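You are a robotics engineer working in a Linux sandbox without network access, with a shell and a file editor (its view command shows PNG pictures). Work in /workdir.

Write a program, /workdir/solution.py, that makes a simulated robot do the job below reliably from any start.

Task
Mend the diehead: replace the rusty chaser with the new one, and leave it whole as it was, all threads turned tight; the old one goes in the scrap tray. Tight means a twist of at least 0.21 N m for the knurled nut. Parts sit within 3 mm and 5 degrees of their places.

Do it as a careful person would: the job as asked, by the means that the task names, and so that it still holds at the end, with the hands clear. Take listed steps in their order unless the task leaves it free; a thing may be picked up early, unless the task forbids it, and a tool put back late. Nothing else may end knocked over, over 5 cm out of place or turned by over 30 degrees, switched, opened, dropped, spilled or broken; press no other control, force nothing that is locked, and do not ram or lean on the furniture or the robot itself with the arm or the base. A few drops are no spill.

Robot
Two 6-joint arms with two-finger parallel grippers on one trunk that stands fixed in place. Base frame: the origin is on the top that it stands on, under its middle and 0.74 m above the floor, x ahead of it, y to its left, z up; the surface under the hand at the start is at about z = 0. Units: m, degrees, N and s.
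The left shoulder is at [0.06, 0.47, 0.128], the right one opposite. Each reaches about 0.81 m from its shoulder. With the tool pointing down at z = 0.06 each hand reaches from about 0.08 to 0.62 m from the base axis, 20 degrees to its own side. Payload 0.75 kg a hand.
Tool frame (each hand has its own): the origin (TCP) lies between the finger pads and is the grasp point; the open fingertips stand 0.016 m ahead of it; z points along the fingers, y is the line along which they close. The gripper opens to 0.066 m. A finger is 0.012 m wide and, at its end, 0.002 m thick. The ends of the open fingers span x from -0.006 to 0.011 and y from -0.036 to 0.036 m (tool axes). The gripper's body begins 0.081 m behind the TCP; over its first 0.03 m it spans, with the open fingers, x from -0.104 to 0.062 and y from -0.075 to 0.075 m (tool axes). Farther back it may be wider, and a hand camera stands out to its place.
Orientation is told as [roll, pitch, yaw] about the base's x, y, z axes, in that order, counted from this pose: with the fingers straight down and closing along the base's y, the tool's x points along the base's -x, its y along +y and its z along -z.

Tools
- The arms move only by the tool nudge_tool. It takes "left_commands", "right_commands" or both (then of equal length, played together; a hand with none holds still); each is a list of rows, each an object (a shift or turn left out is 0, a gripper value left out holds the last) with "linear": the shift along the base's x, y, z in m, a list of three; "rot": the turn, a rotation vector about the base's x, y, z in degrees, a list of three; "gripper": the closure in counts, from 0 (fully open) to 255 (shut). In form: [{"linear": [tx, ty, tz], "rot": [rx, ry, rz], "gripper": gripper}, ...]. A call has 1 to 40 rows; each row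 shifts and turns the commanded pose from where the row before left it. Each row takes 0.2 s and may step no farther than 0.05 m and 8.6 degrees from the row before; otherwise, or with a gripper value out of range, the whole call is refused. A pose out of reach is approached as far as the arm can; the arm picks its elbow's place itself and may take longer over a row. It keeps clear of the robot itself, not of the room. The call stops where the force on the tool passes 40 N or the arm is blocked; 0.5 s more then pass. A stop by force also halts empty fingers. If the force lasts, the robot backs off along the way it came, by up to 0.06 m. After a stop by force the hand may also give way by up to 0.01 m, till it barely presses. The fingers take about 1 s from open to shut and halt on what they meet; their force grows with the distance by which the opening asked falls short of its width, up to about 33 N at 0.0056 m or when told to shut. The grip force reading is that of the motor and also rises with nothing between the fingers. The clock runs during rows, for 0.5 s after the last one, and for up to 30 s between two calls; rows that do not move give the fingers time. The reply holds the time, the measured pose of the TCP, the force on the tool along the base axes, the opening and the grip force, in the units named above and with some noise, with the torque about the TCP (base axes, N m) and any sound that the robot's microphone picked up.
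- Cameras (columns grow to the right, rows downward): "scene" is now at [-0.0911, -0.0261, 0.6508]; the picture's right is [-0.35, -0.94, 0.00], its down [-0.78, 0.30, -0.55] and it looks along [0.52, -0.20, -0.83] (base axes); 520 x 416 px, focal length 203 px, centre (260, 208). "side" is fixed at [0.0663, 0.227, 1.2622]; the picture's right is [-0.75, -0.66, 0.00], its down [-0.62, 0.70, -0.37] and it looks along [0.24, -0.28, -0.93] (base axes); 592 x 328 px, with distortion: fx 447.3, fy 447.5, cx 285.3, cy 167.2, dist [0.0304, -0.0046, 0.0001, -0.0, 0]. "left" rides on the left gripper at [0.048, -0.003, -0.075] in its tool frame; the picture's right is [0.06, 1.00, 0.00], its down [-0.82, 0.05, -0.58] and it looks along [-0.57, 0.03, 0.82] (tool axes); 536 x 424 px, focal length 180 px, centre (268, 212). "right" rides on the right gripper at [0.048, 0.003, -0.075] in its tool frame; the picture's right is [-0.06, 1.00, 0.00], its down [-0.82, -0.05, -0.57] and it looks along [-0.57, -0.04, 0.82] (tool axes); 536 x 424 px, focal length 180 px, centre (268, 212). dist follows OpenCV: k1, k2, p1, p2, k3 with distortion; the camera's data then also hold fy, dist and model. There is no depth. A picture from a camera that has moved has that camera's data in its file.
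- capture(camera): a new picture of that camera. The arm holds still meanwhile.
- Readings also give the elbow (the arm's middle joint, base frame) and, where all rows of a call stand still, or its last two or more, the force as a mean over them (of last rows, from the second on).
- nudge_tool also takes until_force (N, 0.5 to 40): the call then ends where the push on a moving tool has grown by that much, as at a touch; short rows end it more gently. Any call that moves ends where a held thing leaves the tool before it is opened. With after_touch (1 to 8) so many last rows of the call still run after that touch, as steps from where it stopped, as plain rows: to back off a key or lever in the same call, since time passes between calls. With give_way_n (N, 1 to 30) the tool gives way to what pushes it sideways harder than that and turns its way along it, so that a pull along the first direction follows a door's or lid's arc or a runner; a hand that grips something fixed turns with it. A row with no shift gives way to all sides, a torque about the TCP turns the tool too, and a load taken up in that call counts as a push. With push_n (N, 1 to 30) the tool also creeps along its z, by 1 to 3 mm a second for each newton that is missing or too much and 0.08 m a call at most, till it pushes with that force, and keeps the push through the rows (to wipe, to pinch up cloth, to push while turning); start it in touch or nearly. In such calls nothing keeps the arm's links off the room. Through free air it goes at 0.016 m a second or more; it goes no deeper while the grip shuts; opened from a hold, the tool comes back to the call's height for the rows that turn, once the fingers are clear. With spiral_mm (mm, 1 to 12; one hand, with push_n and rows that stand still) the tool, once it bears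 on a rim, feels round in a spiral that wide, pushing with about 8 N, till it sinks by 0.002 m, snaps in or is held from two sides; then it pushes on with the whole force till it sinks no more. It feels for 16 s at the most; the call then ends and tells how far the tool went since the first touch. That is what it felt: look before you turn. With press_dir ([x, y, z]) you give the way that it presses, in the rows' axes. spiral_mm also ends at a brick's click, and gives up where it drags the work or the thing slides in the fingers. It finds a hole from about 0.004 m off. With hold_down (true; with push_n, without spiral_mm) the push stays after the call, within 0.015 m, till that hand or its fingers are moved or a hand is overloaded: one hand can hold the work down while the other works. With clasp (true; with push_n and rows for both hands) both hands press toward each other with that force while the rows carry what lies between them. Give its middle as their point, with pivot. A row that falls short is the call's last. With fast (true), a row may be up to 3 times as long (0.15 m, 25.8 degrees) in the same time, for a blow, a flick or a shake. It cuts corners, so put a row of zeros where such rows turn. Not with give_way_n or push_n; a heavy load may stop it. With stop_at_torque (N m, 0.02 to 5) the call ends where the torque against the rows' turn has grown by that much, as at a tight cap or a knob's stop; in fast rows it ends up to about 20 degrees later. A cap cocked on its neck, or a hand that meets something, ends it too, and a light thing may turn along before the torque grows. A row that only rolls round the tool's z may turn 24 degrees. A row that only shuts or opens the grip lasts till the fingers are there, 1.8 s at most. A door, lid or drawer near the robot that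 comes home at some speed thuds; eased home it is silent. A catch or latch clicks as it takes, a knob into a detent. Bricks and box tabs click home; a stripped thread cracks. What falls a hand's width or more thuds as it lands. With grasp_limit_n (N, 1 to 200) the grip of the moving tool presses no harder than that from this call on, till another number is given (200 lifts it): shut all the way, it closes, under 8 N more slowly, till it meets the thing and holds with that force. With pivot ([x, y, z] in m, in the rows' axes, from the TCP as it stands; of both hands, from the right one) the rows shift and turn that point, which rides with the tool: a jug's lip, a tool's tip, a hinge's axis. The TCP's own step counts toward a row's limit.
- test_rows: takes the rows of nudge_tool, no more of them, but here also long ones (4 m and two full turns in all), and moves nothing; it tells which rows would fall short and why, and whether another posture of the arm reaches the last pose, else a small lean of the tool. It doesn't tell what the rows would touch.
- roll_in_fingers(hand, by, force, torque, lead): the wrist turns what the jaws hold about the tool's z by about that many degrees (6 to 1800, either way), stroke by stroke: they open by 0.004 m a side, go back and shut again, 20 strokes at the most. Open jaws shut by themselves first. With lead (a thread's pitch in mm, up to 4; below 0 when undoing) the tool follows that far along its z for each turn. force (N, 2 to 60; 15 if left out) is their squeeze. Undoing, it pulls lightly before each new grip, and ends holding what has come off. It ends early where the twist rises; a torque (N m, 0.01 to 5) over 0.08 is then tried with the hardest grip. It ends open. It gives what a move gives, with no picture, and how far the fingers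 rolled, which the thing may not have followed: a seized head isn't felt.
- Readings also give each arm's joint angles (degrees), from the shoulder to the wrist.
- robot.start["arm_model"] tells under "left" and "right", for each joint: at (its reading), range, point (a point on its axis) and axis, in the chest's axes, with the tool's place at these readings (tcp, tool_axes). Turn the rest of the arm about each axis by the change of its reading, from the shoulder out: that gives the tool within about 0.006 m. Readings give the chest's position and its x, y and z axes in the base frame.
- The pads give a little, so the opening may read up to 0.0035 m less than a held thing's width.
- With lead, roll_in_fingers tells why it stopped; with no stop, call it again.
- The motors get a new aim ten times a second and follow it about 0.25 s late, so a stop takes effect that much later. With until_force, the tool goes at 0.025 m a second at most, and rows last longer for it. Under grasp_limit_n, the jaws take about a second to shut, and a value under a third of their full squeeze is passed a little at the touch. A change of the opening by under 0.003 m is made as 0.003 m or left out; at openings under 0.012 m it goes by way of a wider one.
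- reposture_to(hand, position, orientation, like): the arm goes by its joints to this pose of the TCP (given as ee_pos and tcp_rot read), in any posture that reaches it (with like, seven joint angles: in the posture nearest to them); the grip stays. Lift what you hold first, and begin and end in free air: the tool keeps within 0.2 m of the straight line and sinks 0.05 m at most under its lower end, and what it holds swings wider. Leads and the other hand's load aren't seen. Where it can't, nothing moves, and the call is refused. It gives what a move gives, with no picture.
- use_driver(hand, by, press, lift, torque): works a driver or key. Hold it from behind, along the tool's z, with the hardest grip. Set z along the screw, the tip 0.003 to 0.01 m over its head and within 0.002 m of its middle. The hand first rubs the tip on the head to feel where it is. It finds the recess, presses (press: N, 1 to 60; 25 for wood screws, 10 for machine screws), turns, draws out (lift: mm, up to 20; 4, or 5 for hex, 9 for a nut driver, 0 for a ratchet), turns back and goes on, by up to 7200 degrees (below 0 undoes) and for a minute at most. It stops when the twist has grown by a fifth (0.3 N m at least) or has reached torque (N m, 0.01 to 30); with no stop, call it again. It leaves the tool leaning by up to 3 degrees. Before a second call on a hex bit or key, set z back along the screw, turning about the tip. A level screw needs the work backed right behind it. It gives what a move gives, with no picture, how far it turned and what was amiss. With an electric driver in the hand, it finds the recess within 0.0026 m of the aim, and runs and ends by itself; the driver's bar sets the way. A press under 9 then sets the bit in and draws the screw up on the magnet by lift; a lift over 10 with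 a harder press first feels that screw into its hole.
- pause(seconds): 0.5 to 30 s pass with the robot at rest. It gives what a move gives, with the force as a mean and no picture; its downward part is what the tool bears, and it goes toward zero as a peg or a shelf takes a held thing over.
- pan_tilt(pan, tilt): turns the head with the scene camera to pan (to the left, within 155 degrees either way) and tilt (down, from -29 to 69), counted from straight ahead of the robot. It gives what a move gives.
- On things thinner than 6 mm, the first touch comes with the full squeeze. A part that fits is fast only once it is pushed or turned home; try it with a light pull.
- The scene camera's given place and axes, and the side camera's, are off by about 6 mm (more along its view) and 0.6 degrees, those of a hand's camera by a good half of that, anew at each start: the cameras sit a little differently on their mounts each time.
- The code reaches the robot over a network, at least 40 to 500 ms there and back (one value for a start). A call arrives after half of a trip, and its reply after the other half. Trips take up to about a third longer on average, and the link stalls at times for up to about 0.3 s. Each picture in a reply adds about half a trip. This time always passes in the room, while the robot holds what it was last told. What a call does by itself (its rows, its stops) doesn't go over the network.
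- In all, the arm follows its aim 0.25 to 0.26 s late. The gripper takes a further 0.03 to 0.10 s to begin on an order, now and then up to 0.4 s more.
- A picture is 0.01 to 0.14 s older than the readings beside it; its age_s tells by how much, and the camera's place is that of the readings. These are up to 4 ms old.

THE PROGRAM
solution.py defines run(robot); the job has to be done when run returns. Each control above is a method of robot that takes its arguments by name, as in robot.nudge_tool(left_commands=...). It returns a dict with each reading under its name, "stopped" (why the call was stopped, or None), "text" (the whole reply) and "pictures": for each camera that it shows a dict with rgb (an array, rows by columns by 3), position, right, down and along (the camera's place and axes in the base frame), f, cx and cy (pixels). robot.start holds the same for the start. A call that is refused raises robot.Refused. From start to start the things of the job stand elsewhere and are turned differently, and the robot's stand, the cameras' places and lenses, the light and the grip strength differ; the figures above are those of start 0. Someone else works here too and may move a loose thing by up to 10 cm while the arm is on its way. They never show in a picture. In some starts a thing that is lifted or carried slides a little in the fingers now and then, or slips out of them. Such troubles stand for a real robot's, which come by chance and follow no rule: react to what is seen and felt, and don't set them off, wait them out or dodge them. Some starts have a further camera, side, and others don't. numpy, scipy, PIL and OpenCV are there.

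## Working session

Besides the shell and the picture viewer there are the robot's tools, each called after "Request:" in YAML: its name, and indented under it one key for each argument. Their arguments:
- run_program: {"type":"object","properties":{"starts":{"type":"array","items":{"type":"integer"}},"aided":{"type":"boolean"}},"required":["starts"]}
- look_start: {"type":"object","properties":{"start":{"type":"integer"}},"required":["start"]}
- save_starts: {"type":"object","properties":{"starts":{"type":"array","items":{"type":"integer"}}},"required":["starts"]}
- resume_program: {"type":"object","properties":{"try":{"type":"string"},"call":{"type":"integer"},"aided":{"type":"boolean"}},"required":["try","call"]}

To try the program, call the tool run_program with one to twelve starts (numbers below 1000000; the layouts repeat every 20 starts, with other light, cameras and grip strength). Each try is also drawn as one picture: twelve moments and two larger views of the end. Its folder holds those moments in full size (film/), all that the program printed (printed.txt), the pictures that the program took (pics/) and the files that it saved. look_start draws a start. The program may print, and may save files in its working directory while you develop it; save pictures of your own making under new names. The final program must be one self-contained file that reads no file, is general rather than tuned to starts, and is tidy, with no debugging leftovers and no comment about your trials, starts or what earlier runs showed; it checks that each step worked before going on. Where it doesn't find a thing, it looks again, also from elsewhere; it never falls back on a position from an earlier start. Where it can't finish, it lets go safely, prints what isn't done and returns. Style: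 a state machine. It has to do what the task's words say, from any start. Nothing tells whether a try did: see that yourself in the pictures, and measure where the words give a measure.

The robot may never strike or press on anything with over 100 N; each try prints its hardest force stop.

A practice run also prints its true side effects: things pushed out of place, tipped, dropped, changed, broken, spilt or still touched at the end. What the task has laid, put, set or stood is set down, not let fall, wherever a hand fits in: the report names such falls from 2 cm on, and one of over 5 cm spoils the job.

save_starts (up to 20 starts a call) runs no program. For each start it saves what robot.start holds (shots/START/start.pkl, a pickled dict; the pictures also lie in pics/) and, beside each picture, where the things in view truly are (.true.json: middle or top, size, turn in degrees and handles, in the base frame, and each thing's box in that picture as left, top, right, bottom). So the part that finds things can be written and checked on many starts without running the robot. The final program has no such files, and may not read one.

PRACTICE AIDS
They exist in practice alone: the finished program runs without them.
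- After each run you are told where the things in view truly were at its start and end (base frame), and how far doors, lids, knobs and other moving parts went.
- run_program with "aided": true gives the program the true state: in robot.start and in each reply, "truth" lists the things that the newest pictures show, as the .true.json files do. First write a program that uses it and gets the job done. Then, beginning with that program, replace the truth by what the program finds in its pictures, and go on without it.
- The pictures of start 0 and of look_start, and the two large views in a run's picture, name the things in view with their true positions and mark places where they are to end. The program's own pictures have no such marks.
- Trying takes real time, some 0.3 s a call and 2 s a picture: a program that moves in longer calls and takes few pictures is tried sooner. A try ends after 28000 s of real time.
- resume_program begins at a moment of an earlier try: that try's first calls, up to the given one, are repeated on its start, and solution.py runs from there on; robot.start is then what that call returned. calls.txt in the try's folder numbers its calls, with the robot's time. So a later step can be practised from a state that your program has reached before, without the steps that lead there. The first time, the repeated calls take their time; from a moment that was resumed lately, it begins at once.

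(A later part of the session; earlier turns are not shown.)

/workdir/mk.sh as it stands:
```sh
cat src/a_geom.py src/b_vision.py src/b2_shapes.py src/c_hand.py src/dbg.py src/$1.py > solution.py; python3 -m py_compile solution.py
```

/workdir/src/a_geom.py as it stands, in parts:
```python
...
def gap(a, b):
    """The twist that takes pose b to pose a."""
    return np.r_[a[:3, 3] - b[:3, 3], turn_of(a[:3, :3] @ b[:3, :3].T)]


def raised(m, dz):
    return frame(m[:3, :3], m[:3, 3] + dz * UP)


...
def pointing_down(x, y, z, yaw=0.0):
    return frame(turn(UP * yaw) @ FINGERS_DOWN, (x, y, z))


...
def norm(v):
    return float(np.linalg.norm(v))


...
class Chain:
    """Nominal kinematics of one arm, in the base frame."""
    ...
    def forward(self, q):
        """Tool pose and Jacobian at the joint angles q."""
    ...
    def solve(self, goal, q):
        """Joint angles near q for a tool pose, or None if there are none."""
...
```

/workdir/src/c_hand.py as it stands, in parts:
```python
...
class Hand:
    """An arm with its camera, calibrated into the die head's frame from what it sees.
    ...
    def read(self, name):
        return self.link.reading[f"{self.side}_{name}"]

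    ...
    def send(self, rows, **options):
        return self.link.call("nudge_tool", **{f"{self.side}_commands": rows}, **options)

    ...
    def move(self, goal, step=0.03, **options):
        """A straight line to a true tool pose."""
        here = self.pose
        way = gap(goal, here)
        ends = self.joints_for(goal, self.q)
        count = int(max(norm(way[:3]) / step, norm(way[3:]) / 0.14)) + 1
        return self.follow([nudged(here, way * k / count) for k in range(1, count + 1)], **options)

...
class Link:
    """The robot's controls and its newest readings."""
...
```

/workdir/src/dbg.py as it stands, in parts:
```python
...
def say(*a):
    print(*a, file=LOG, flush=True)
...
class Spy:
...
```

```bash
cd /workdir && cat src/b2_shapes.py && cat src/c_hand.py && cat src/dbg.py && cat src/e2.py && cat show.py util.py
```

```text
BODY = Shape([(*oblong(0.0718, 0.0718, 0.0093, 0.005), "blue", 0.0093)], cylinders=[(0, 0, 0.057, 0.009, 0.05)])
COVER = Shape([(*ring(0.0581, 0.0051, 100), "red", 0.0042)],
              cylinders=[(0, 0, 0.057, 0.001, 0.005), (0, 0, 0.026, 0.0, 0.021)])
bore, outward = ring(0.017, 0.0277, 36)
GUIDE = Shape([(*ring(0.025, 0.0277, 50), "brass", 0.0), (bore, -outward, "brass", 0.0)],
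              cylinders=[(0, 0, 0.0245, 0.018, 0.0275)])
NUT = Shape([(*ring(0.015, 0.04, 40), "steel", 0.0)],
            cylinders=[(0, 0, 0.0148, 0.026, 0.0398), (0, 0, 0.009, 0.0, 0.03)])
for name_ in ('BODY','COVER','GUIDE','NUT'): globals()[name_].name=name_

# ---------------------------------------------------------------- one calibrated hand

class Hand:
    """An arm with its camera, calibrated into the die head's frame from what it sees.

    The filter's state holds the arm's place (3), joint offsets (5), sag under its weight (3),
    the camera's mounting error (6) and a small remainder (6) that fades as the arm moves.
    """

    SPREAD = np.r_[0.012, 0.012, 0.06, 0.015, 0.015, 0.04, 0.03, 0.02, 0.03, 0.04, 0.05,
                   [0.004] * 3, [0.006] * 3, [0.0006] * 3, [0.003] * 3]
    DEAD_BAND = np.radians([0.17, 0.62, 0.38, 0.45, 0.25, 0.13])

    def __init__(self, link, side, origin):
        self.link, self.side, self.origin = link, side, origin
        self.chain = Chain(link.robot.start, side)
        self.state = np.zeros(len(self.SPREAD))
        self.cov = np.diag(self.SPREAD ** 2)
        self.band = self.DEAD_BAND.copy()
        self.play = np.zeros(6)
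        self.mounts = []
        self.last_look = self.q

    # ---- readings

    def read(self, name):
        return self.link.reading[f"{self.side}_{name}"]

    @property
    def read_pose(self):
        rot = Rotation.from_euler("xyz", self.read("tcp_rot"), degrees=True).as_matrix()
        return frame(rot @ FINGERS_DOWN, self.read("ee_pos"))

    @property
    def q(self):
        return self.chain.refine(self.read_pose, np.radians(self.read("joint angles"))[Chain.JOINTS])

    @property
    def width(self):
        return self.read("width")

    @property
    def pose(self):
        return self.tool_at(self.q, self.state)

    # ---- calibrated kinematics

    def placement(self, state):
        shoulder = self.chain.points[0]
        return inverse(self.origin) @ frame(turn(UP * state[2]), shoulder + (*state[:2], 0)) @ frame(None, -shoulder)

    def bend(self, q, state):
        m, jac = self.chain.forward(q)
        lever = -(jac[2] + np.cross(jac[3:].T, -0.1 * m[:3, 2])[:, 2])
        return np.r_[0, state[3:8]] + lever * np.r_[0, state[8:10], 0, state[10], 0]

    def tool_at(self, q, state):
        return nudged(self.placement(state) @ self.chain.forward(q + self.bend(q, state))[0], state[17:])

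    def joints_for(self, goal, q):
        """The joint readings at which the tool truly is at goal, or None."""
        bent = self.chain.solve(inverse(self.placement(self.state)) @ nudged(goal, -self.state[17:]), q)
        if bent is None:
            return None
        return bent - self.bend(bent - self.bend(bent, self.state), self.state)

    # ---- seeing

    def look(self, parts, reach=6, picture=None):
        """Take a picture and fit the calibration and the loose parts' poses to its edges."""
        picture = picture or self.link.capture(self.side)
        self.mounts.append(inverse(self.read_pose) @ picture.read_pose)
        mount = frame(Rotation.from_matrix([m[:3, :3] for m in self.mounts]).mean().as_matrix(),
                      np.median([m[:3, 3] for m in self.mounts], axis=0))
        q = self.chain.refine(picture.read_pose @ inverse(mount), self.q)
        keep = np.ones(len(self.state))
        keep[17:] = 0.9 * np.exp(-norm(q - self.last_look) / 0.5)
        self.last_look = q
        self.state = self.state * keep
        self.cov = self.cov * np.outer(keep, keep) + np.diag((1 - keep ** 2) * self.SPREAD ** 2)

        def poses(state):
            tool = self.tool_at(q, state)
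            return tool, tool @ nudged(mount, state[11:17])

        self.state, self.cov = fit(picture, poses, self.state, self.cov, parts, Fingers(self.width), reach)
        return picture

    # ---- moving

    def send(self, rows, **options):
        return self.link.call("nudge_tool", **{f"{self.side}_commands": rows}, **options)

    def follow(self, path, rest=1, grip=None, **options):
        """Go through true tool poses, leading each joint by its friction's dead band."""
        start = q = self.q
        play = self.play.copy()
        aim = self.chain.forward(q + play * self.band)[0]
        rows = []
        for pose in path:
            goal = self.joints_for(pose, q)
            if goal is None:
                raise Trouble(f"the {self.side} hand can't reach {np.round(pose[:3, 3], 3)}")
            moves = np.abs(goal - q) > 0.12 * self.band
            play = np.where(moves, np.sign(goal - q), play)
            q = np.where(moves, goal, q)
            target = self.chain.forward(q + play * self.band)[0]
            step = gap(target, aim)
            count = int(max(norm(step[:3]) / 0.049, norm(step[3:]) / 0.149)) + 1
            rows += [{"linear": list(step[:3] / count), "rot": list(np.degrees(step[3:]) / count)}] * count
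            aim = target
        rows += [{"linear": [0.0, 0.0, 0.0]}] * rest
        if grip is not None:
            rows = [{**row, "gripper": counts(grip)} for row in rows]
        for first in range(0, len(rows), 40):
            reply = self.send(rows[first:first + 40], **options)
            if reply["stopped"]:
                break
        moved = self.q - start
        lag = (q - start - moved) / self.band
        self.play = np.where(np.abs(moved) > 0.3 * self.band, play, np.clip(play + lag, -1, 1))
        return reply

    def move(self, goal, step=0.03, **options):
        """A straight line to a true tool pose."""
        here = self.pose
        way = gap(goal, here)
        ends = self.joints_for(goal, self.q)
        count = int(max(norm(way[:3]) / step, norm(way[3:]) / 0.14)) + 1
        return self.follow([nudged(here, way * k / count) for k in range(1, count + 1)], **options)

    def settle(self, goal, tolerance=0.0006, tries=6):
        """Small corrections till the tool rests at goal."""
        for _ in range(tries):
            error = gap(goal, self.pose)
            if norm(error[:2]) < tolerance and abs(error[2]) < 2 * tolerance and norm(error[3:]) < 20 * tolerance:
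                return True
            self.move(goal)
        return False

    def jaws(self, width, **options):
        return self.send([{"gripper": counts(width)}], **options)


def counts(width):
    return int(np.clip(round(255 * (1 - width / 0.066)), 0, 255))


def fit(picture, poses, state, cov, parts, fingers, reach):
    """Iterated Kalman update of a hand's calibration and of loose parts from one picture's edges."""
    parts = [*parts, Part(fingers, np.eye(4), held=True)]
    loose = [part for part in parts if part.spread is not None]
    size = len(state)
    prior = np.zeros((size + 6 * len(loose),) * 2)
    prior[:size, :size] = np.linalg.inv(cov)
    prior[size:, size:] = np.diag(np.concatenate([[]] + [part.spread ** -2.0 for part in loose]))
    first = {part: part.pose for part in loose}
    x = np.zeros(len(prior))
    reaches = [reach] * (2 if reach > 8 else 1) + [r for r in (16, 10, 6, 4, 2.5) if r < reach] + [2, 2]
    for reach in reaches:
        tool, picture.pose = poses(state + x[:size])
        bumped = [poses(state + x[:size] + 1e-5 * e) for e in np.eye(size)]
        by_tool = np.array([gap(t, tool) for t, _ in bumped]).T / 1e-5
        by_camera = np.array([gap(c, picture.pose) for _, c in bumped]).T / 1e-5
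        picture.covered = fingers.shadow(picture, tool)
        eye = picture.pose[:3, 3]
        placed = [tool @ part.pose if part.held else part.pose for part in parts]
        blocks = []
        for part, place in zip(parts, placed):
            points, tangents, outward = part.shape.edges(apply(inverse(place), eye))
            points, tangents, outward = apply(place, points), tangents @ place[:3, :3].T, outward @ place[:3, :3].T
            pixels = picture.project(points)
            normals = (picture.project(points + 1e-4 * tangents) - pixels)[:, ::-1] * (1, -1)
            normals *= np.sign(((picture.project(points + 1e-4 * outward) - pixels) * normals).sum(1))[:, None]
            normals /= np.linalg.norm(normals, axis=1)[:, None] + 1e-12
            shown = picture.within(pixels)
            if part.shape is not fingers:
                at = np.round(pixels[shown]).astype(int)
                shown[shown] = ~picture.covered[at[:, 1], at[:, 0]]
                for other, where in zip(parts, placed):
                    back = inverse(where)
                    shown &= ~other.shape.hides(apply(back, eye), apply(back, points + 3e-4 * outward))
            part.shown, part.matched = int(shown.sum()), 0
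            if not shown.any():
                continue
            points, pixels, normals = points[shown], pixels[shown], normals[shown]
            offsets, found = picture.find_edges(pixels, normals, part.shape.kinds[shown], reach)
            part.matched = int((found & (np.abs(offsets) < 1.0)).sum())
            points, pixels, normals, offsets = points[found], pixels[found], normals[found], offsets[found]
            slope = np.stack([((picture.project(points + 1e-6 * e) - pixels) * normals).sum(1) / 1e-6
                              for e in np.eye(3)], axis=1)
            jac = np.zeros((len(points), len(x)))
            jac[:, :size] = -np.c_[slope, np.cross(points - eye, slope)] @ by_camera
            if part.held:
                jac[:, :size] += np.c_[slope, np.cross(points - tool[:3, 3], slope)] @ by_tool
            if part in loose:
                axes = tool[:3, :3] if part.held else np.eye(3)
                column = size + 6 * loose.index(part)
                jac[:, column:column + 6] = np.c_[slope @ axes, np.cross(points - place[:3, 3], slope) @ axes]
            noise = 2.0 if part.shape is fingers else 0.8
            blocks.append((jac / noise, offsets / noise, np.full(len(offsets), noise)))
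        if not blocks:
            return state, cov
        jac, offsets, noise = (np.concatenate(b) for b in zip(*blocks))
        step = np.zeros(len(x))
        for scale in (1.0, 0.6, 0.35, 0.25, 0.2):
            cut = max(0.4, reach * scale)
            weight = 1 / (1 + ((offsets - jac @ step) * noise / cut) ** 2) / max(1.0, cut) ** 2
            information = jac.T @ (weight[:, None] * jac) + prior
            step = np.linalg.solve(information, jac.T @ (weight * offsets) - prior @ x)
        x += step
        for k, part in enumerate(loose):
            part.pose = nudged(first[part], x[size + 6 * k:size + 6 * k + 6])
    picture.pose = poses(state + x[:size])[1]
    return state + x[:size], np.linalg.inv(information)[:size, :size]


class Trouble(Exception):
    """A step didn't work."""


class Link:
    """The robot's controls and its newest readings."""

    def __init__(self, robot):
        self.robot, self.reading = robot, robot.start

    def call(self, name, **arguments):
        self.reading = getattr(self.robot, name)(**arguments)
        return self.reading

    def capture(self, camera):
        return Picture(self.robot.capture(camera=camera)["pictures"][camera])


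# ---- development only
import pickle, os, sys, time, traceback
np.set_printoptions(precision=4, suppress=True, linewidth=200)
LOG = open('dbg.txt', 'w')
REC = []
NCALL = [0]
TRUTH = [None]
def say(*a):
    print(*a, file=LOG, flush=True)
def brief(r, h):
    return f"t={r['t']} {h[0]} {r[h+'_ee_pos']} {r[h+'_tcp_rot']} F{r[h+'_contact_force']} M{r[h+'_moment']} w={r[h+'_width']} g={r[h+'_gripper_force']}"
class Spy:
    def __init__(s, robot):
        s.r = robot; s.start = robot.start; s.Refused = robot.Refused
    def __getattr__(s, name):
        def f(**kw):
            NCALL[0] += 1
            r = getattr(s.r, name)(**kw)
            if name == 'capture':
                TRUTH[0] = r.get('truth', TRUTH[0])
                return r
            if 't' not in r:
                say(f'  [{NCALL[0]}]', name, r['text']); return r
            h = kw.get('hand') or ('left' if 'left_commands' in kw else 'right')
            o = {k: v for k, v in kw.items() if not k.endswith('commands') and k != 'hand'}
            say(f'  [{NCALL[0]}]', name[:5], len(kw.get(h + '_commands', [])), o or '', brief(r, h), r['stopped'] or '')
            for l in r['text'].split('\n'):
                if l and not l.startswith(('t:', 'left', 'right', 'chest', 'head pan')): say('     >>', l)
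            return r
        return f
def draw(picture, parts, tool, scale=2):
    im = cv2.resize(np.clip(picture.rgb[:, :, ::-1], 0, 255).astype(np.uint8), None, fx=scale, fy=scale, interpolation=cv2.INTER_CUBIC)
    for p in parts:
        pl = tool @ p.pose if p.held else p.pose
        pts = apply(pl, p.shape.edges(apply(inverse(pl), picture.pose[:3, 3]))[0])
        for u in picture.project(pts):
            if abs(u).max() < 2000: cv2.circle(im, tuple(np.round((u + .5) * scale - .5).astype(int)), 1, (255, 255, 0) if p.spread is None else (255, 0, 255), -1)
    return im
_look = Hand.look
def look(self, parts, *a, **k):
    before = self.pose
    pre = dict(state=self.state.copy(), cov=self.cov.copy(), last=self.last_look.copy(), parts=[(p.shape.name, p.pose.copy(), p.spread, p.held) for p in parts])
    pic = _look(self, parts, *a, **k)
    d = gap(self.pose, before)
    say(f'  [{NCALL[0]}] look {self.side[0]} at', (self.pose[:3, 3] * 1000).round(1), np.degrees(turn_of(self.pose[:3, :3] @ FINGERS_DOWN)).round(1), 'd', (d[:3] * 1000).round(1), np.degrees(d[3:]).round(2), ' '.join(f'{p.shape.name}:{p.matched}/{p.shown}' for p in parts))
    for p in parts:
        if p.spread is not None:
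            w = self.pose @ p.pose if p.held else p.pose
            say('       ', p.shape.name, (w[:3, 3] * 1000).round(1), 'axis', np.degrees(w[:2, 2]).round(1), 'yaw %.1f' % np.degrees(yaw_of(w)), ('in hand ' + str((p.pose[:3, 3] * 1000).round(1)) + str(np.degrees(p.pose[:2, 2]).round(1))) if p.held else '')
    os.makedirs('dbg', exist_ok=True)
    cv2.imwrite(f'dbg/{NCALL[0]:04d}.jpg', draw(pic, parts, self.pose), [cv2.IMWRITE_JPEG_QUALITY, 80])
    pickle.dump(dict(pre, side=self.side, origin=self.origin, rgb=np.clip(pic.rgb, 0, 255).astype(np.uint8), f=pic.f, centre=pic.centre, pose=pic.pose, read_pose=pic.read_pose, tool=self.pose, covered=np.packbits(pic.covered), reading={k: v for k, v in self.link.reading.items() if k not in ('pictures', 'text')}, truth=TRUTH[0], post=self.state, postparts=[p.pose for p in parts]), open(f'dbg/{NCALL[0]:04d}.pkl', 'wb'))
    return pic
Hand.look = look
def truth(origin, names=('nut', 'cover', 'guide', 'chaser')):
    for t in TRUTH[0] or []:
        if any(n in t['name'] for n in names) and 'centre' in t:
            say('    T', t['name'], (apply(inverse(origin), t['centre']) * 1000).round(0), 'yaw', t.get('yaw'), 'tilt', t.get('tilt'))
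def run(robot):
    c=[t['centre'] for t in robot.start['truth'] if t['name']=='die head cover'][0]
    link=Link(Spy(robot)); origin=upright(c[0],c[1])
    H={s:Hand(link,s,origin) for s in('left','right')}
    parts=[Part(BODY,np.eye(4)),Part(COVER,upright(0,0,0.06)),Part(GUIDE,upright(0,0,0.063)),Part(NUT,upright(0,0.045,0.066)),Part(NUT,upright(0,-0.045,0.066))]
    H['left'].move(inverse(origin)@pointing_down(0.2,0.3,0.25))
    h=H['right']
    h.move(pointing_down(-0.02,-0.02,0.19)); h.look(parts,24)
    h.move(pointing_down(0,-0.045,0.15,0.8)); h.look(parts,10)
    G=pointing_down(0,-0.045,0.135,0)
    h.move(G); h.look(parts); say(h.settle(G)); h.look(parts)
    G=pointing_down(0,-0.045,0.111,0)
    h.move(G,step=0.012,grip=0.045); say(h.settle(G)); h.look(parts)
    say(h.state)
    h.jaws(0,grasp_limit_n=15); h.look(parts); truth(origin)
    h.jaws(0.04,grasp_limit_n=200); h.look(parts)
    for i in range(3):
        r=link.call('roll_in_fingers',hand='right',by=-360,force=30,lead=-1.5)
        parts[4].spread=np.array([.002,.002,.005,.01,.01,1e-6])
        h.look(parts); truth(origin)
import sys,glob
from util import *
# show.py run n1,n2.. [cols] [x0,y0,x1,y1] [scale]
run=glob.glob(f'runs/{sys.argv[1]}')[0]
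fs=sorted(glob.glob(run+'/dbg/*.jpg'))
a=sys.argv[2]
if '-' in a:
    lo,hi=map(int,a.split('-')); fs=[f for f in fs if lo<=int(f[-8:-4])<=hi]
else: fs=[f'{run}/dbg/{int(k):04d}.jpg' for k in a.split(',')]
cols=int(sys.argv[3]) if len(sys.argv)>3 else 3
box=[2*int(v) for v in sys.argv[4].split(',')] if len(sys.argv)>4 else [268,0,804,560]
sc=float(sys.argv[5]) if len(sys.argv)>5 else 1
ims=[]
for f in fs:
    im=cv2.imread(f)[box[1]:box[3],box[0]:box[2]].copy()
    if sc!=1: im=cv2.resize(im,None,fx=sc,fy=sc,interpolation=cv2.INTER_AREA if sc<1 else cv2.INTER_CUBIC)
    cv2.putText(im,f[-8:-4],(4,16),0,0.6,(0,255,255),2); ims.append(im)
cv2.imwrite('v/a.png',grid(ims,cols))
import cv2, numpy as np
def crop(f, box, s, out):
    im=cv2.imread(f); x0,y0,x1,y1=box
    cv2.imwrite(out, cv2.resize(im[y0:y1,x0:x1],None,fx=s,fy=s,interpolation=cv2.INTER_CUBIC))
def grid(ims, n):
    h=max(i.shape[0] for i in ims); w=max(i.shape[1] for i in ims)
    rows=(len(ims)+n-1)//n
    g=np.zeros((rows*h,n*w,3),np.uint8)
    for k,i in enumerate(ims):
        g[(k//n)*h:(k//n)*h+i.shape[0],(k%n)*w:(k%n)*w+i.shape[1]]=i
    return g
```

View /workdir/start0/pics/000_scene.png

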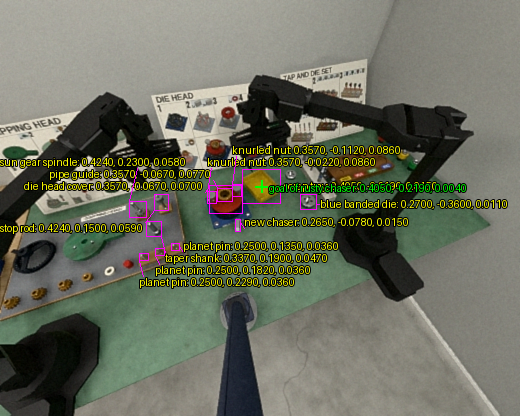

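```bash
cd /workdir && ls runs && cat src/e3.py && cat an3.py && cat shots/0/pics/*scene*.true.json | head -c 5000
```

```text
002_start0
003_start0
003_start5
004_start0
005_start0
005_start7
006_start0
006_start7
def run(robot):
    link=Link(Spy(robot)); origin=np.eye(4)
    rng=np.random.default_rng(1); out=[]
    for side,y in (('right',-0.1),('left',0.1)):
        h=Hand(link,side,origin); h.band*=1e-9
        h.move(pointing_down(0.33,y*1.5,0.16))
        qc=h.chain.solve(pointing_down(0.33,y*1.5,0.16),h.q)
        def go(q,n=1,rest=1):
            nonlocal qc
            step=gap(h.chain.forward(q)[0],h.chain.forward(qc)[0]); qc=q.copy()
            h.send([{"linear": list(step[:3]/n), "rot": list(np.degrees(step[3:])/n)}]*n+[{"linear":[0,0,0]}]*rest)
            out.append((side,qc.copy(),h.q,n,rest))
        q0=qc.copy()
        for j in range(5 if side=='right' else 0):
            for a in (2,1.7,1.4,1.1,0.8,0.5,0.2,1.4,0.2,-2,0):
                q=q0.copy(); q[j]+=np.radians(a); go(q)
        for i in range(50):
            go(q0+np.radians(rng.uniform(-1,1,6)*[0.5,1.2,1,1,1,0.5]),n=1 if i<25 else 3)
        for i in range(3): go(qc,rest=4)
        h.move(pointing_down(0.25,y*3,0.22))
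    pickle.dump(out,open('sysid.pkl','wb'))
import pickle,numpy as np,cv2
from util import grid
np.set_printoptions(precision=2,suppress=True,linewidth=200)
ims=[]
for run in ('006_start0','006_start7'):
    o=pickle.load(open(f'runs/{run}/sysid.pkl','rb'))
    for S in (o[55:108],o[108:]):
        c=np.degrees([s[1] for s in S]); q=np.degrees([s[2] for s in S]); n=np.array([s[3] for s in S])[1:]
        for j in range(6):
            x=c[1:,j]-q[:-1,j]; y=c[1:,j]-q[1:,j]
            im=np.full((260,260,3),255,np.uint8)
            for k in np.arange(-2,2.1,.5):
                col=(200,200,200) if k else (100,100,100)
                cv2.line(im,(int(130+k*55),0),(int(130+k*55),260),col);cv2.line(im,(0,int(130+k*80)),(260,int(130+k*80)),col)
            for a,b,m in zip(x,y,n): cv2.circle(im,(int(130+a*55),int(130-b*80)),2,(255,0,0) if m==1 else (0,0,255),-1)
            ims.append(im)
cv2.imwrite('v/a.png',grid(ims,6))
{"time_s": 0.0, "things": [{"name": "chaser", "centre": [0.381, -0.091, 0.045], "size": [0.036, 0.014, 0.03], "yaw": -45.0, "tilt": 0, "foot_top_z": [0.03, 0.06]}, {"name": "chaser", "centre": [0.381, -0.043, 0.045], "size": [0.036, 0.014, 0.03], "yaw": 45.0, "tilt": 0, "foot_top_z": [0.03, 0.06]}, {"name": "new chaser", "centre": [0.265, -0.078, 0.015], "size": [0.036, 0.014, 0.03], "yaw": -21.0, "tilt": 0, "foot_top_z": [0.0, 0.03], "box": [235, 219, 240, 231]}, {"name": "die head cover", "centre": [0.357, -0.067, 0.07], "size": [0.115, 0.116, 0.021], "yaw": -90.0, "tilt": 0, "foot_top_z": [0.06, 0.081], "box": [209, 185, 242, 213]}, {"name": "pipe guide", "centre": [0.357, -0.067, 0.077], "size": [0.05, 0.05, 0.028], "yaw": -90.0, "tilt": 0, "foot_top_z": [0.063, 0.091], "box": [217, 188, 232, 201]}, {"name": "knurled nut", "centre": [0.357, -0.022, 0.086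], "size": [0.029, 0.029, 0.04], "yaw": -90.0, "tilt": 0, "foot_top_z": [0.066, 0.106], "box": [207, 191, 216, 203]}, {"name": "knurled nut", "centre": [0.357, -0.112, 0.086], "size": [0.029, 0.029, 0.04], "yaw": -90.0, "tilt": 0, "foot_top_z": [0.066, 0.106], "box": [232, 184, 241, 196]}, {"name": "scrap tray", "top": [0.405, -0.219, 0.004], "size": [0.124, 0.094], "yaw": 15.0}, {"name": "stop rod", "centre": [0.424, 0.15, 0.059], "size": [0.026, 0.026, 0.086], "yaw": -90.0, "tilt": 0, "foot_top_z": [0.016, 0.102], "box": [154, 194, 168, 210]}, {"name": "taper shank", "centre": [0.337, 0.19, 0.047], "size": [0.024, 0.024, 0.072], "yaw": -90.0, "tilt": 0, "foot_top_z": [0.011, 0.083], "box": [146, 221, 161, 236]}, {"name": "planet pin", "centre": [0.25, 0.135, 0.036], "size": [0.016, 0.016, 0.044], "yaw": -90.0, "tilt": 0, "foot_top_z": [0.014, 0.058], "box": [171, 243, 179, 250]}, {"name": "planet pin", "centre": [0.25, 0.182, 0.036], "size": [0.016, 0.016, 0.044], "yaw": -90.0, "tilt": 0, "foot_top_z": [0.014, 0.058], "box": [155, 248, 164, 255]}, {"name": "sun gear spindle", "centre": [0.424, 0.23, 0.058], "size": [0.034, 0.034, 0.088], "yaw": -90.0, "tilt": 0, "foot_top_z": [0.014, 0.102], "box": [129, 201, 146, 217]}, {"name": "scrap tray", "centre": [0.405, -0.219, 0.015], "size": [0.13, 0.1, 0.03], "yaw": 15.0, "tilt": 0, "foot_top_z": [0.0, 0.03], "box": [242, 169, 280, 203]}, {"name": "planet pin", "centre": [0.25, 0.229, 0.036], "size": [0.016, 0.016, 0.044], "yaw": -90.0, "tilt": 0, "foot_top_z": [0.014, 0.058], "box": [139, 253, 148, 260]}, {"name": "blue banded die", "centre": [0.27, -0.36, 0.011], "size": [0.055, 0.055, 0.022], "yaw": -90.0, "tilt": 0, "foot_top_z": [0.0, 0.022], "box": [300, 194, 316, 209]}]}
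```

```bash
cd /workdir && cat > src/e4.py <<'EOF'
def run(robot):
    link=Link(Spy(robot)); origin=np.eye(4)
    rng=np.random.default_rng(1)
    h=Hand(link,'right',origin); h.band*=1e-9
    for trial in range(6):
        G=pointing_down(0.33+rng.uniform(-.05,.03),-0.05+rng.uniform(-.05,.05),0.12,rng.uniform(-1,1))
        h.move(raised(G,0.04))
        qs=h.chain.solve(G,h.q); qc=h.chain.solve(raised(G,0.04),h.q)
        def go(qq,rest=1):
            nonlocal qc
            rows=[]
            for q in qq:
                step=gap(h.chain.forward(q)[0],h.chain.forward(qc)[0]); qc=q.copy()
                rows.append({"linear": list(step[:3]), "rot": list(np.degrees(step[3:]))})
            h.send(rows+[{"linear":[0,0,0]}]*rest)
        down=h.chain.solve(raised(G,-0.01),qs)-qs
        sg=np.where(np.abs(down)>1e-3,np.sign(down),1)
        back=sg*np.radians([1.0,2.4,1.6,1.4,1.4,1.0])
        c=qs.copy()
        print('trial',trial,np.degrees(down).round(2))
        for it in range(6):
            n=(2,4,8)[trial%3]
            go([c-back]*2+[c-back*(1-k/n) for k in range(1,n+1)])
            e=gap(h.read_pose,G)
            print('  ',(e[:3]*1000).round(1),np.degrees(h.q-qs).round(2))
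            c=c+qs-h.q
        c=qc.copy(); q0=qs.copy()
        for k in range(1,5):
            go([c+h.chain.solve(raised(G,-0.006*(k-1)-0.002*j),qs)-qs for j in (1,2,3)])
            e=gap(h.read_pose,raised(G,-0.006*k)); print('  d',(e[:3]*1000).round(1),np.degrees(h.q-h.chain.solve(raised(G,-0.006*k),qs)).round(2))
        h.move(raised(G,0.08))
EOF
sed -i 's/print(/say(/g; s/0.12,rng/0.16,rng/' src/e4.py; sh mk.sh e4
```

```text
(no output)
```

Request:
run_program:
  starts: [0]
  aided: true

```text
start 0: the program crashed; ended at 2 s after 2 calls; force stops 0; side effects: none; picture: runs/007_start0/film.png
truly, at the start (base frame, m): chaser middle [0.381, -0.091, 0.045], turned -45.0 degrees; chaser middle [0.381, -0.043, 0.045], turned 45.0 degrees; new chaser middle [0.265, -0.078, 0.015], turned -21.0 degrees; die head cover middle [0.357, -0.067, 0.07], turned -90.0 degrees; pipe guide middle [0.357, -0.067, 0.077], turned -90.0 degrees; knurled nut middle [0.357, -0.022, 0.086], turned -90.0 degrees; knurled nut middle [0.357, -0.112, 0.086], turned -90.0 degrees; scrap tray top [0.405, -0.219, 0.004], turned 15.0 degrees; stop rod middle [0.424, 0.15, 0.059], turned -90.0 degrees; taper shank middle [0.337, 0.19, 0.047], turned -90.0 degrees; planet pin middle [0.25, 0.135, 0.036], turned -90.0 degrees; planet pin middle [0.25, 0.182, 0.036], turned -90.0 degrees; sun gear spindle middle [0.424, 0.23, 0.058], turned -90.0 degrees; scrap tray middle [0.405, -0.219, 0.015], turned 15.0 degrees; planet pin middle [0.25, 0.229, 0.036], turned -90.0 degrees; blue banded die middle [0.27, -0.36, 0.011], turned -90.0 degrees
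truly, at the end (base frame, m): chaser middle [0.381, -0.091, 0.045], turned -45.0 degrees; new chaser middle [0.265, -0.078, 0.015], turned -21.0 degrees; die head cover middle [0.357, -0.067, 0.07], turned -90.0 degrees; pipe guide middle [0.357, -0.067, 0.077], turned -90.0 degrees; knurled nut middle [0.357, -0.022, 0.086], turned -90.0 degrees; knurled nut middle [0.357, -0.112, 0.086], turned -90.0 degrees; scrap tray top [0.405, -0.219, 0.004], turned 15.0 degrees; stop rod middle [0.424, 0.15, 0.059], turned -90.0 degrees; taper shank middle [0.337, 0.19, 0.047], turned -90.0 degrees; planet pin middle [0.25, 0.135, 0.036], turned -90.0 degrees; sun gear spindle middle [0.424, 0.23, 0.058], turned -90.0 degrees; planet pin middle [0.25, 0.182, 0.036], turned -90.0 degrees; planet pin middle [0.25, 0.229, 0.036], turned -90.0 degrees; scrap tray middle [0.405, -0.219, 0.015], turned 15.0 degrees; rod buffer middle [0.25, 0.282, 0.023], turned -90.0 degrees; thrust collar middle [0.25, 0.338, 0.016], turned -90.0 degrees
Traceback (most recent call last):
  File "solution.py", line 638, in run
    go([c-back]*2+[c-back*(1-k/n) for k in range(1,n+1)])
    ~~^^^^^^^^^^^^^^^^^^^^^^^^^^^^^^^^^^^^^^^^^^^^^^^^^^^
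  File "solution.py", line 630, in go
    h.send(rows+[{"linear":[0,0,0]}]*rest)
    ~~~~~~^^^^^^^^^^^^^^^^^^^^^^^^^^^^^^^^
  File "solution.py", line 414, in send
    return self.link.call("nudge_tool", **{f"{self.side}_commands": rows}, **options)
           ~~~~~~~~~~~~~~^^^^^^^^^^^^^^^^^^^^^^^^^^^^^^^^^^^^^^^^^^^^^^^^^^^^^^^^^^^^
  File "solution.py", line 551, in call
    self.reading = getattr(self.robot, name)(**arguments)
                   ~~~~~~~~~~~~~~~~~~~~~~~~~^^^^^^^^^^^^^
  File "solution.py", line 575, in f
    r = getattr(s.r, name)(**kw)
Refused: row 1 steps farther than a row can; nothing moved
```

```bash
cd /workdir && python3 - <<'EOF'
s=open('src/e4.py').read()
s=s.replace('''                rows.append({"linear": list(step[:3]), "rot": list(np.degrees(step[3:]))})''','''                m=int(max(norm(step[:3])/0.045,norm(step[3:])/0.14))+1
                rows+=[{"linear": list(step[:3]/m), "rot": list(np.degrees(step[3:])/m)}]*m''')
open('src/e4.py','w').write(s)
EOF
sh mk.sh e4
```

```text
(no output)
```

Request:
run_program:
  starts: [0]
  aided: true

```text
start 0: the program crashed; ended at 13 s after 11 calls; force stops 0; side effects: none; picture: runs/008_start0/film.png
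truly, at the start (base frame, m): chaser middle [0.381, -0.091, 0.045], turned -45.0 degrees; chaser middle [0.381, -0.043, 0.045], turned 45.0 degrees; new chaser middle [0.265, -0.078, 0.015], turned -21.0 degrees; die head cover middle [0.357, -0.067, 0.07], turned -90.0 degrees; pipe guide middle [0.357, -0.067, 0.077], turned -90.0 degrees; knurled nut middle [0.357, -0.022, 0.086], turned -90.0 degrees; knurled nut middle [0.357, -0.112, 0.086], turned -90.0 degrees; scrap tray top [0.405, -0.219, 0.004], turned 15.0 degrees; stop rod middle [0.424, 0.15, 0.059], turned -90.0 degrees; taper shank middle [0.337, 0.19, 0.047], turned -90.0 degrees; planet pin middle [0.25, 0.135, 0.036], turned -90.0 degrees; planet pin middle [0.25, 0.182, 0.036], turned -90.0 degrees; sun gear spindle middle [0.424, 0.23, 0.058], turned -90.0 degrees; scrap tray middle [0.405, -0.219, 0.015], turned 15.0 degrees; planet pin middle [0.25, 0.229, 0.036], turned -90.0 degrees; blue banded die middle [0.27, -0.36, 0.011], turned -90.0 degrees
truly, at the end (base frame, m): chaser middle [0.381, -0.091, 0.045], turned -45.0 degrees; new chaser middle [0.265, -0.078, 0.015], turned -21.0 degrees; die head cover middle [0.357, -0.067, 0.07], turned -90.0 degrees; pipe guide middle [0.357, -0.067, 0.077], turned -90.0 degrees; knurled nut middle [0.357, -0.022, 0.086], turned -90.0 degrees; knurled nut middle [0.357, -0.112, 0.086], turned -90.0 degrees; scrap tray top [0.405, -0.219, 0.004], turned 15.0 degrees; stop rod middle [0.424, 0.15, 0.059], turned -90.0 degrees; planet pin middle [0.25, 0.135, 0.036], turned -90.0 degrees; taper shank middle [0.337, 0.19, 0.047], turned -90.0 degrees; planet pin middle [0.25, 0.182, 0.036], turned -90.0 degrees; scrap tray middle [0.405, -0.219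, 0.015], turned 15.0 degrees; sun gear spindle middle [0.424, 0.23, 0.058], turned -90.0 degrees; planet pin middle [0.25, 0.229, 0.036], turned -90.0 degrees; rod buffer middle [0.25, 0.282, 0.023], turned -90.0 degrees; thrust collar middle [0.25, 0.338, 0.016], turned -90.0 degrees
Traceback (most recent call last):
  File "solution.py", line 647, in run
    h.move(raised(G,0.08))
    ~~~~~~^^^^^^^^^^^^^^^^
  File "solution.py", line 452, in move
    return self.follow([nudged(here, way * k / count) for k in range(1, count + 1)], **options)
           ~~~~~~~~~~~^^^^^^^^^^^^^^^^^^^^^^^^^^^^^^^^^^^^^^^^^^^^^^^^^^^^^^^^^^^^^^^^^^^^^^^^^
  File "solution.py", line 425, in follow
    raise Trouble(f"the {self.side} hand can't reach {np.round(pose[:3, 3], 3)}")
<run_path>.Trouble: the right hand can't reach [ 0.321 -0.005  0.24 ]
```

```bash
cd /workdir && grep -v '^  \[[0-9]*\] nudge' $(ls -d runs/* | tail -1)/dbg.txt
```

```text
trial 0 [ 0.   -0.35  2.54 -0.   -2.19 -0.  ]
   [  7.1 -23.6  35.3] [-1.61 -3.02 -1.45 -0.94  5.18 -4.86]
   [  7.2 -23.6  35.3] [-1.62 -3.02 -1.46 -0.95  5.18 -4.87]
   [  7.2 -23.6  35.3] [-1.62 -3.02 -1.46 -0.95  5.18 -4.87]
   [  7.2 -23.6  35.3] [-1.62 -3.02 -1.46 -0.95  5.18 -4.87]
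   [  7.1 -23.6  35.3] [-1.61 -3.02 -1.45 -0.94  5.18 -4.86]
   [  7.1 -23.6  35.3] [-1.61 -3.02 -1.45 -0.94  5.18 -4.86]
  d [  3.  -22.7  26.7] [-1.17 -3.08  0.33 -0.94  4.35 -5.17]
  d [ -0.  -24.2  25. ] [-0.97 -3.95  2.18 -0.92  3.51 -5.04]
  d [ -1.  -26.   24.6] [-0.97 -4.54  3.27 -0.91  3.07 -5.12]
  d [ -1.5 -27.8  22.7] [-1.03 -5.    4.43 -0.91  2.48 -5.14]
```

```bash
cd /workdir && head -c 2500 runs/008_start0/dbg.txt; python3 - <<'EOF'
import pickle,numpy as np
exec(open('src/a_geom.py').read())
np.set_printoptions(precision=3,suppress=True,linewidth=200)
s=pickle.load(open('shots/0/start.pkl','rb'))
c=Chain(s,'right')
print(np.degrees(c.limits)); print(c.points); print(c.tool)
q=np.radians(s['right_joint angles'])[Chain.JOINTS]
for z in (0.03,0.06,0.1,0.12,0.14,0.16,0.2,0.24):
    out=[]
    for r in (0.45,0.5,0.52,0.54,0.56,0.58,0.6):
        qq=c.solve(pointing_down(0.06+r*0.6,-0.47+r*0.8,z),q)
        out.append(None if qq is None else round(np.degrees(qq[2]),1))
    print(z,out)
EOF
```

```text
  [1] nudge 8  t=2.0 r [0.3292, -0.0307, 0.2067] [-0.1, -0.9, -38.5] F[-5.7, -13.6, 0.2] M[1.1, -0.3, -0.13] w=0.066 g=0.2 
trial 0 [ 0.   -0.35  2.54 -0.   -2.19 -0.  ]
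  [2] nudge 6  t=2.9 r [0.328, -0.0286, 0.1953] [-0.6, -1.0, -37.7] F[0.1, -2.0, 5.6] M[0.62, -0.23, -0.04] w=0.066 g=0.0 
   [  7.1 -23.6  35.3] [-1.61 -3.02 -1.45 -0.94  5.18 -4.86]
  [3] nudge 6  t=3.8 r [0.3281, -0.0286, 0.1953] [-0.6, -1.0, -37.7] F[-0.2, -1.3, 4.8] M[0.64, -0.25, -0.02] w=0.066 g=0.0 
   [  7.2 -23.6  35.3] [-1.62 -3.02 -1.46 -0.95  5.18 -4.87]
  [4] nudge 6  t=4.7 r [0.3281, -0.0286, 0.1953] [-0.6, -1.0, -37.7] F[-0.1, -1.6, 4.7] M[0.64, -0.22, -0.06] w=0.066 g=0.1 
   [  7.2 -23.6  35.3] [-1.62 -3.02 -1.46 -0.95  5.18 -4.87]
  [5] nudge 6  t=5.6 r [0.3281, -0.0286, 0.1953] [-0.6, -1.0, -37.7] F[0.4, -2.3, 5.9] M[0.58, -0.24, -0.03] w=0.066 g=0.0 
   [  7.2 -23.6  35.3] [-1.62 -3.02 -1.46 -0.95  5.18 -4.87]
  [6] nudge 6  t=6.5 r [0.328, -0.0286, 0.1953] [-0.6, -1.0, -37.7] F[0.8, -2.2, 5.4] M[0.61, -0.25, -0.04] w=0.066 g=0.0 
   [  7.1 -23.6  35.3] [-1.61 -3.02 -1.45 -0.94  5.18 -4.86]
  [7] nudge 6  t=7.3 r [0.328, -0.0286, 0.1953] [-0.6, -1.0, -37.7] F[1.0, -1.8, 4.8] M[0.58, -0.23, -0.06] w=0.066 g=0.2 
   [  7.1 -23.6  35.3] [-1.61 -3.02 -1.45 -0.94  5.18 -4.86]
  [8] nudge 4  t=8.8 r [0.3239, -0.0277, 0.1807] [-1.5, -1.1, -36.9] F[2.4, 3.4, 3.5] M[0.26, -0.21, 0.02] w=0.066 g=0.1 
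  d [  3.  -22.7  26.7] [-1.17 -3.08  0.33 -0.94  4.35 -5.17]
  [9] nudge 4  t=10.3 r [0.3209, -0.0292, 0.173] [-1.6, -1.1, -36.8] F[1.6, 4.5, 2.1] M[0.2, -0.1, 0.05] w=0.066 g=0.1 
  d [ -0.  -24.2  25. ] [-0.97 -3.95  2.18 -0.92  3.51 -5.04]
  [10] nudge 4  t=11.8 r [0.3199, -0.031, 0.1666] [-1.7, -1.1, -36.7] F[3.5, 4.7, 2.6] M[0.14, -0.04, 0.07] w=0.066 g=0.0 
  d [ -1.  -26.   24.6] [-0.97 -4.54  3.27 -0.91  3.07 -5.12]
  [11] nudge 4  t=13.3 r [0.3194, -0.0328, 0.1587] [-1.8, -1.1, -36.7] F[4.0, 7.1, 1.1] M[-0.07, 0.09, -0.03] w=0.066 g=0.0 
  d [ -1.5 -27.8  22.7] [-1.03 -5.    4.43 -0.91  2.48 -5.14]
[[-175.  175.]
 [-104.   70.]
 [   2.  178.]
 [-175.  175.]
 [-105.  126.]
 [-175.  175.]]
[[ 0.06  -0.47   0.08 ]
 [ 0.06  -0.47   0.128]
 [ 0.111 -0.409  0.423]
 [ 0.24  -0.257  0.435]
 [ 0.304 -0.18   0.442]
 [ 0.303 -0.181  0.337]]
[[-1.    -0.005 -0.013  0.302]
 [-0.005  1.    -0.01  -0.182]
 [ 0.013 -0.01  -1.     0.242]
 [ 0.     0.     0.     1.   ]]
0.03 [np.float64(92.0), np.float64(76.5), np.float64(69.3), np.float64(61.1), np.float64(51.3), np.float64(38.5), None]
0.06 [np.float64(89.8), np.float64(74.1), np.float64(66.6), np.float64(58.1), np.float64(47.8), np.float64(33.2), None]
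0.1 [np.float64(85.9), np.float64(69.7), np.float64(61.9), np.float64(52.7), np.float64(40.8), np.float64(17.7), None]
0.12 [np.float64(83.5), np.float64(67.0), np.float64(58.9), np.float64(49.1), np.float64(35.8), None, None]
0.14 [np.float64(80.9), np.float64(63.9), np.float64(55.4), np.float64(44.8), np.float64(28.8), None, None]
0.16 [np.float64(77.9), np.float64(60.3), np.float64(51.2), np.float64(39.4), None, None, None]
0.2 [np.float64(70.8), np.float64(51.3), np.float64(40.1), np.float64(18.7), None, None, None]
0.24 [np.float64(61.9), np.float64(38.1), None, None, None, None, None]
```

```bash
cd /workdir && python3 - <<'EOF'
s=open('src/e4.py').read()
s=s.replace("G=pointing_down(0.33+rng.uniform(-.05,.03),-0.05+rng.uniform(-.05,.05),0.16,rng.uniform(-1,1))","G=pointing_down(0.22+rng.uniform(-.02,.02),0.02+rng.uniform(-.02,.01),0.12,rng.uniform(-1,1))")
s=s.replace("h.move(raised(G,0.08))","h.move(raised(G,0.04))")
s=s.replace("    h=Hand(link,'right',origin); h.band*=1e-9","    h=Hand(link,'left',origin); h.move(pointing_down(0.2,0.3,0.25))\n    h=Hand(link,'right',origin); h.band*=1e-9; h.move(pointing_down(0.22,-0.05,0.2))")
s+='''    r=h.send([{"linear":[0,0.04,0.02]}]*6); say(r['text']); say({k:v for k,v in r.items() if k!='text'})
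'''
open('src/e4.py','w').write(s)
EOF
sh mk.sh e4
```

```text
(no output)
```

Request:
run_program:
  starts: [0]
  aided: true

```text
start 0: the program ran to its end; ended at 141 s after 75 calls; force stops 0; side effects: none; picture: runs/009_start0/film.png
truly, at the start (base frame, m): chaser middle [0.381, -0.091, 0.045], turned -45.0 degrees; chaser middle [0.381, -0.043, 0.045], turned 45.0 degrees; new chaser middle [0.265, -0.078, 0.015], turned -21.0 degrees; die head cover middle [0.357, -0.067, 0.07], turned -90.0 degrees; pipe guide middle [0.357, -0.067, 0.077], turned -90.0 degrees; knurled nut middle [0.357, -0.022, 0.086], turned -90.0 degrees; knurled nut middle [0.357, -0.112, 0.086], turned -90.0 degrees; scrap tray top [0.405, -0.219, 0.004], turned 15.0 degrees; stop rod middle [0.424, 0.15, 0.059], turned -90.0 degrees; taper shank middle [0.337, 0.19, 0.047], turned -90.0 degrees; planet pin middle [0.25, 0.135, 0.036], turned -90.0 degrees; planet pin middle [0.25, 0.182, 0.036], turned -90.0 degrees; sun gear spindle middle [0.424, 0.23, 0.058], turned -90.0 degrees; scrap tray middle [0.405, -0.219, 0.015], turned 15.0 degrees; planet pin middle [0.25, 0.229, 0.036], turned -90.0 degrees; blue banded die middle [0.27, -0.36, 0.011], turned -90.0 degrees
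truly, at the end (base frame, m): chaser middle [0.381, -0.091, 0.045], turned -45.0 degrees; new chaser middle [0.265, -0.078, 0.015], turned -21.0 degrees; die head cover middle [0.357, -0.067, 0.07], turned -90.0 degrees; pipe guide middle [0.357, -0.067, 0.077], turned -90.0 degrees; knurled nut middle [0.357, -0.022, 0.086], turned -90.0 degrees; knurled nut middle [0.357, -0.112, 0.086], turned -90.0 degrees; rusty chaser middle [0.333, -0.043, 0.045], turned 135.0 degrees; scrap tray top [0.405, -0.219, 0.004], turned 15.0 degrees; planet pin middle [0.25, 0.135, 0.036], turned -90.0 degrees; planet pin middle [0.25, 0.182, 0.036], turned -90.0 degrees; taper shank middle [0.337, 0.19, 0.047], turned -90.0 degrees; planet pin middle [0.25, 0.229, 0.036], turned -90.0 degrees; rod buffer middle [0.25, 0.282, 0.023], turned -90.0 degrees; thrust collar middle [0.25, 0.338, 0.016], turned -90.0 degrees; stop rod middle [0.424, 0.15, 0.059], turned -90.0 degrees; flanged bush middle [0.25, 0.396, 0.021], turned -90.0 degrees
```

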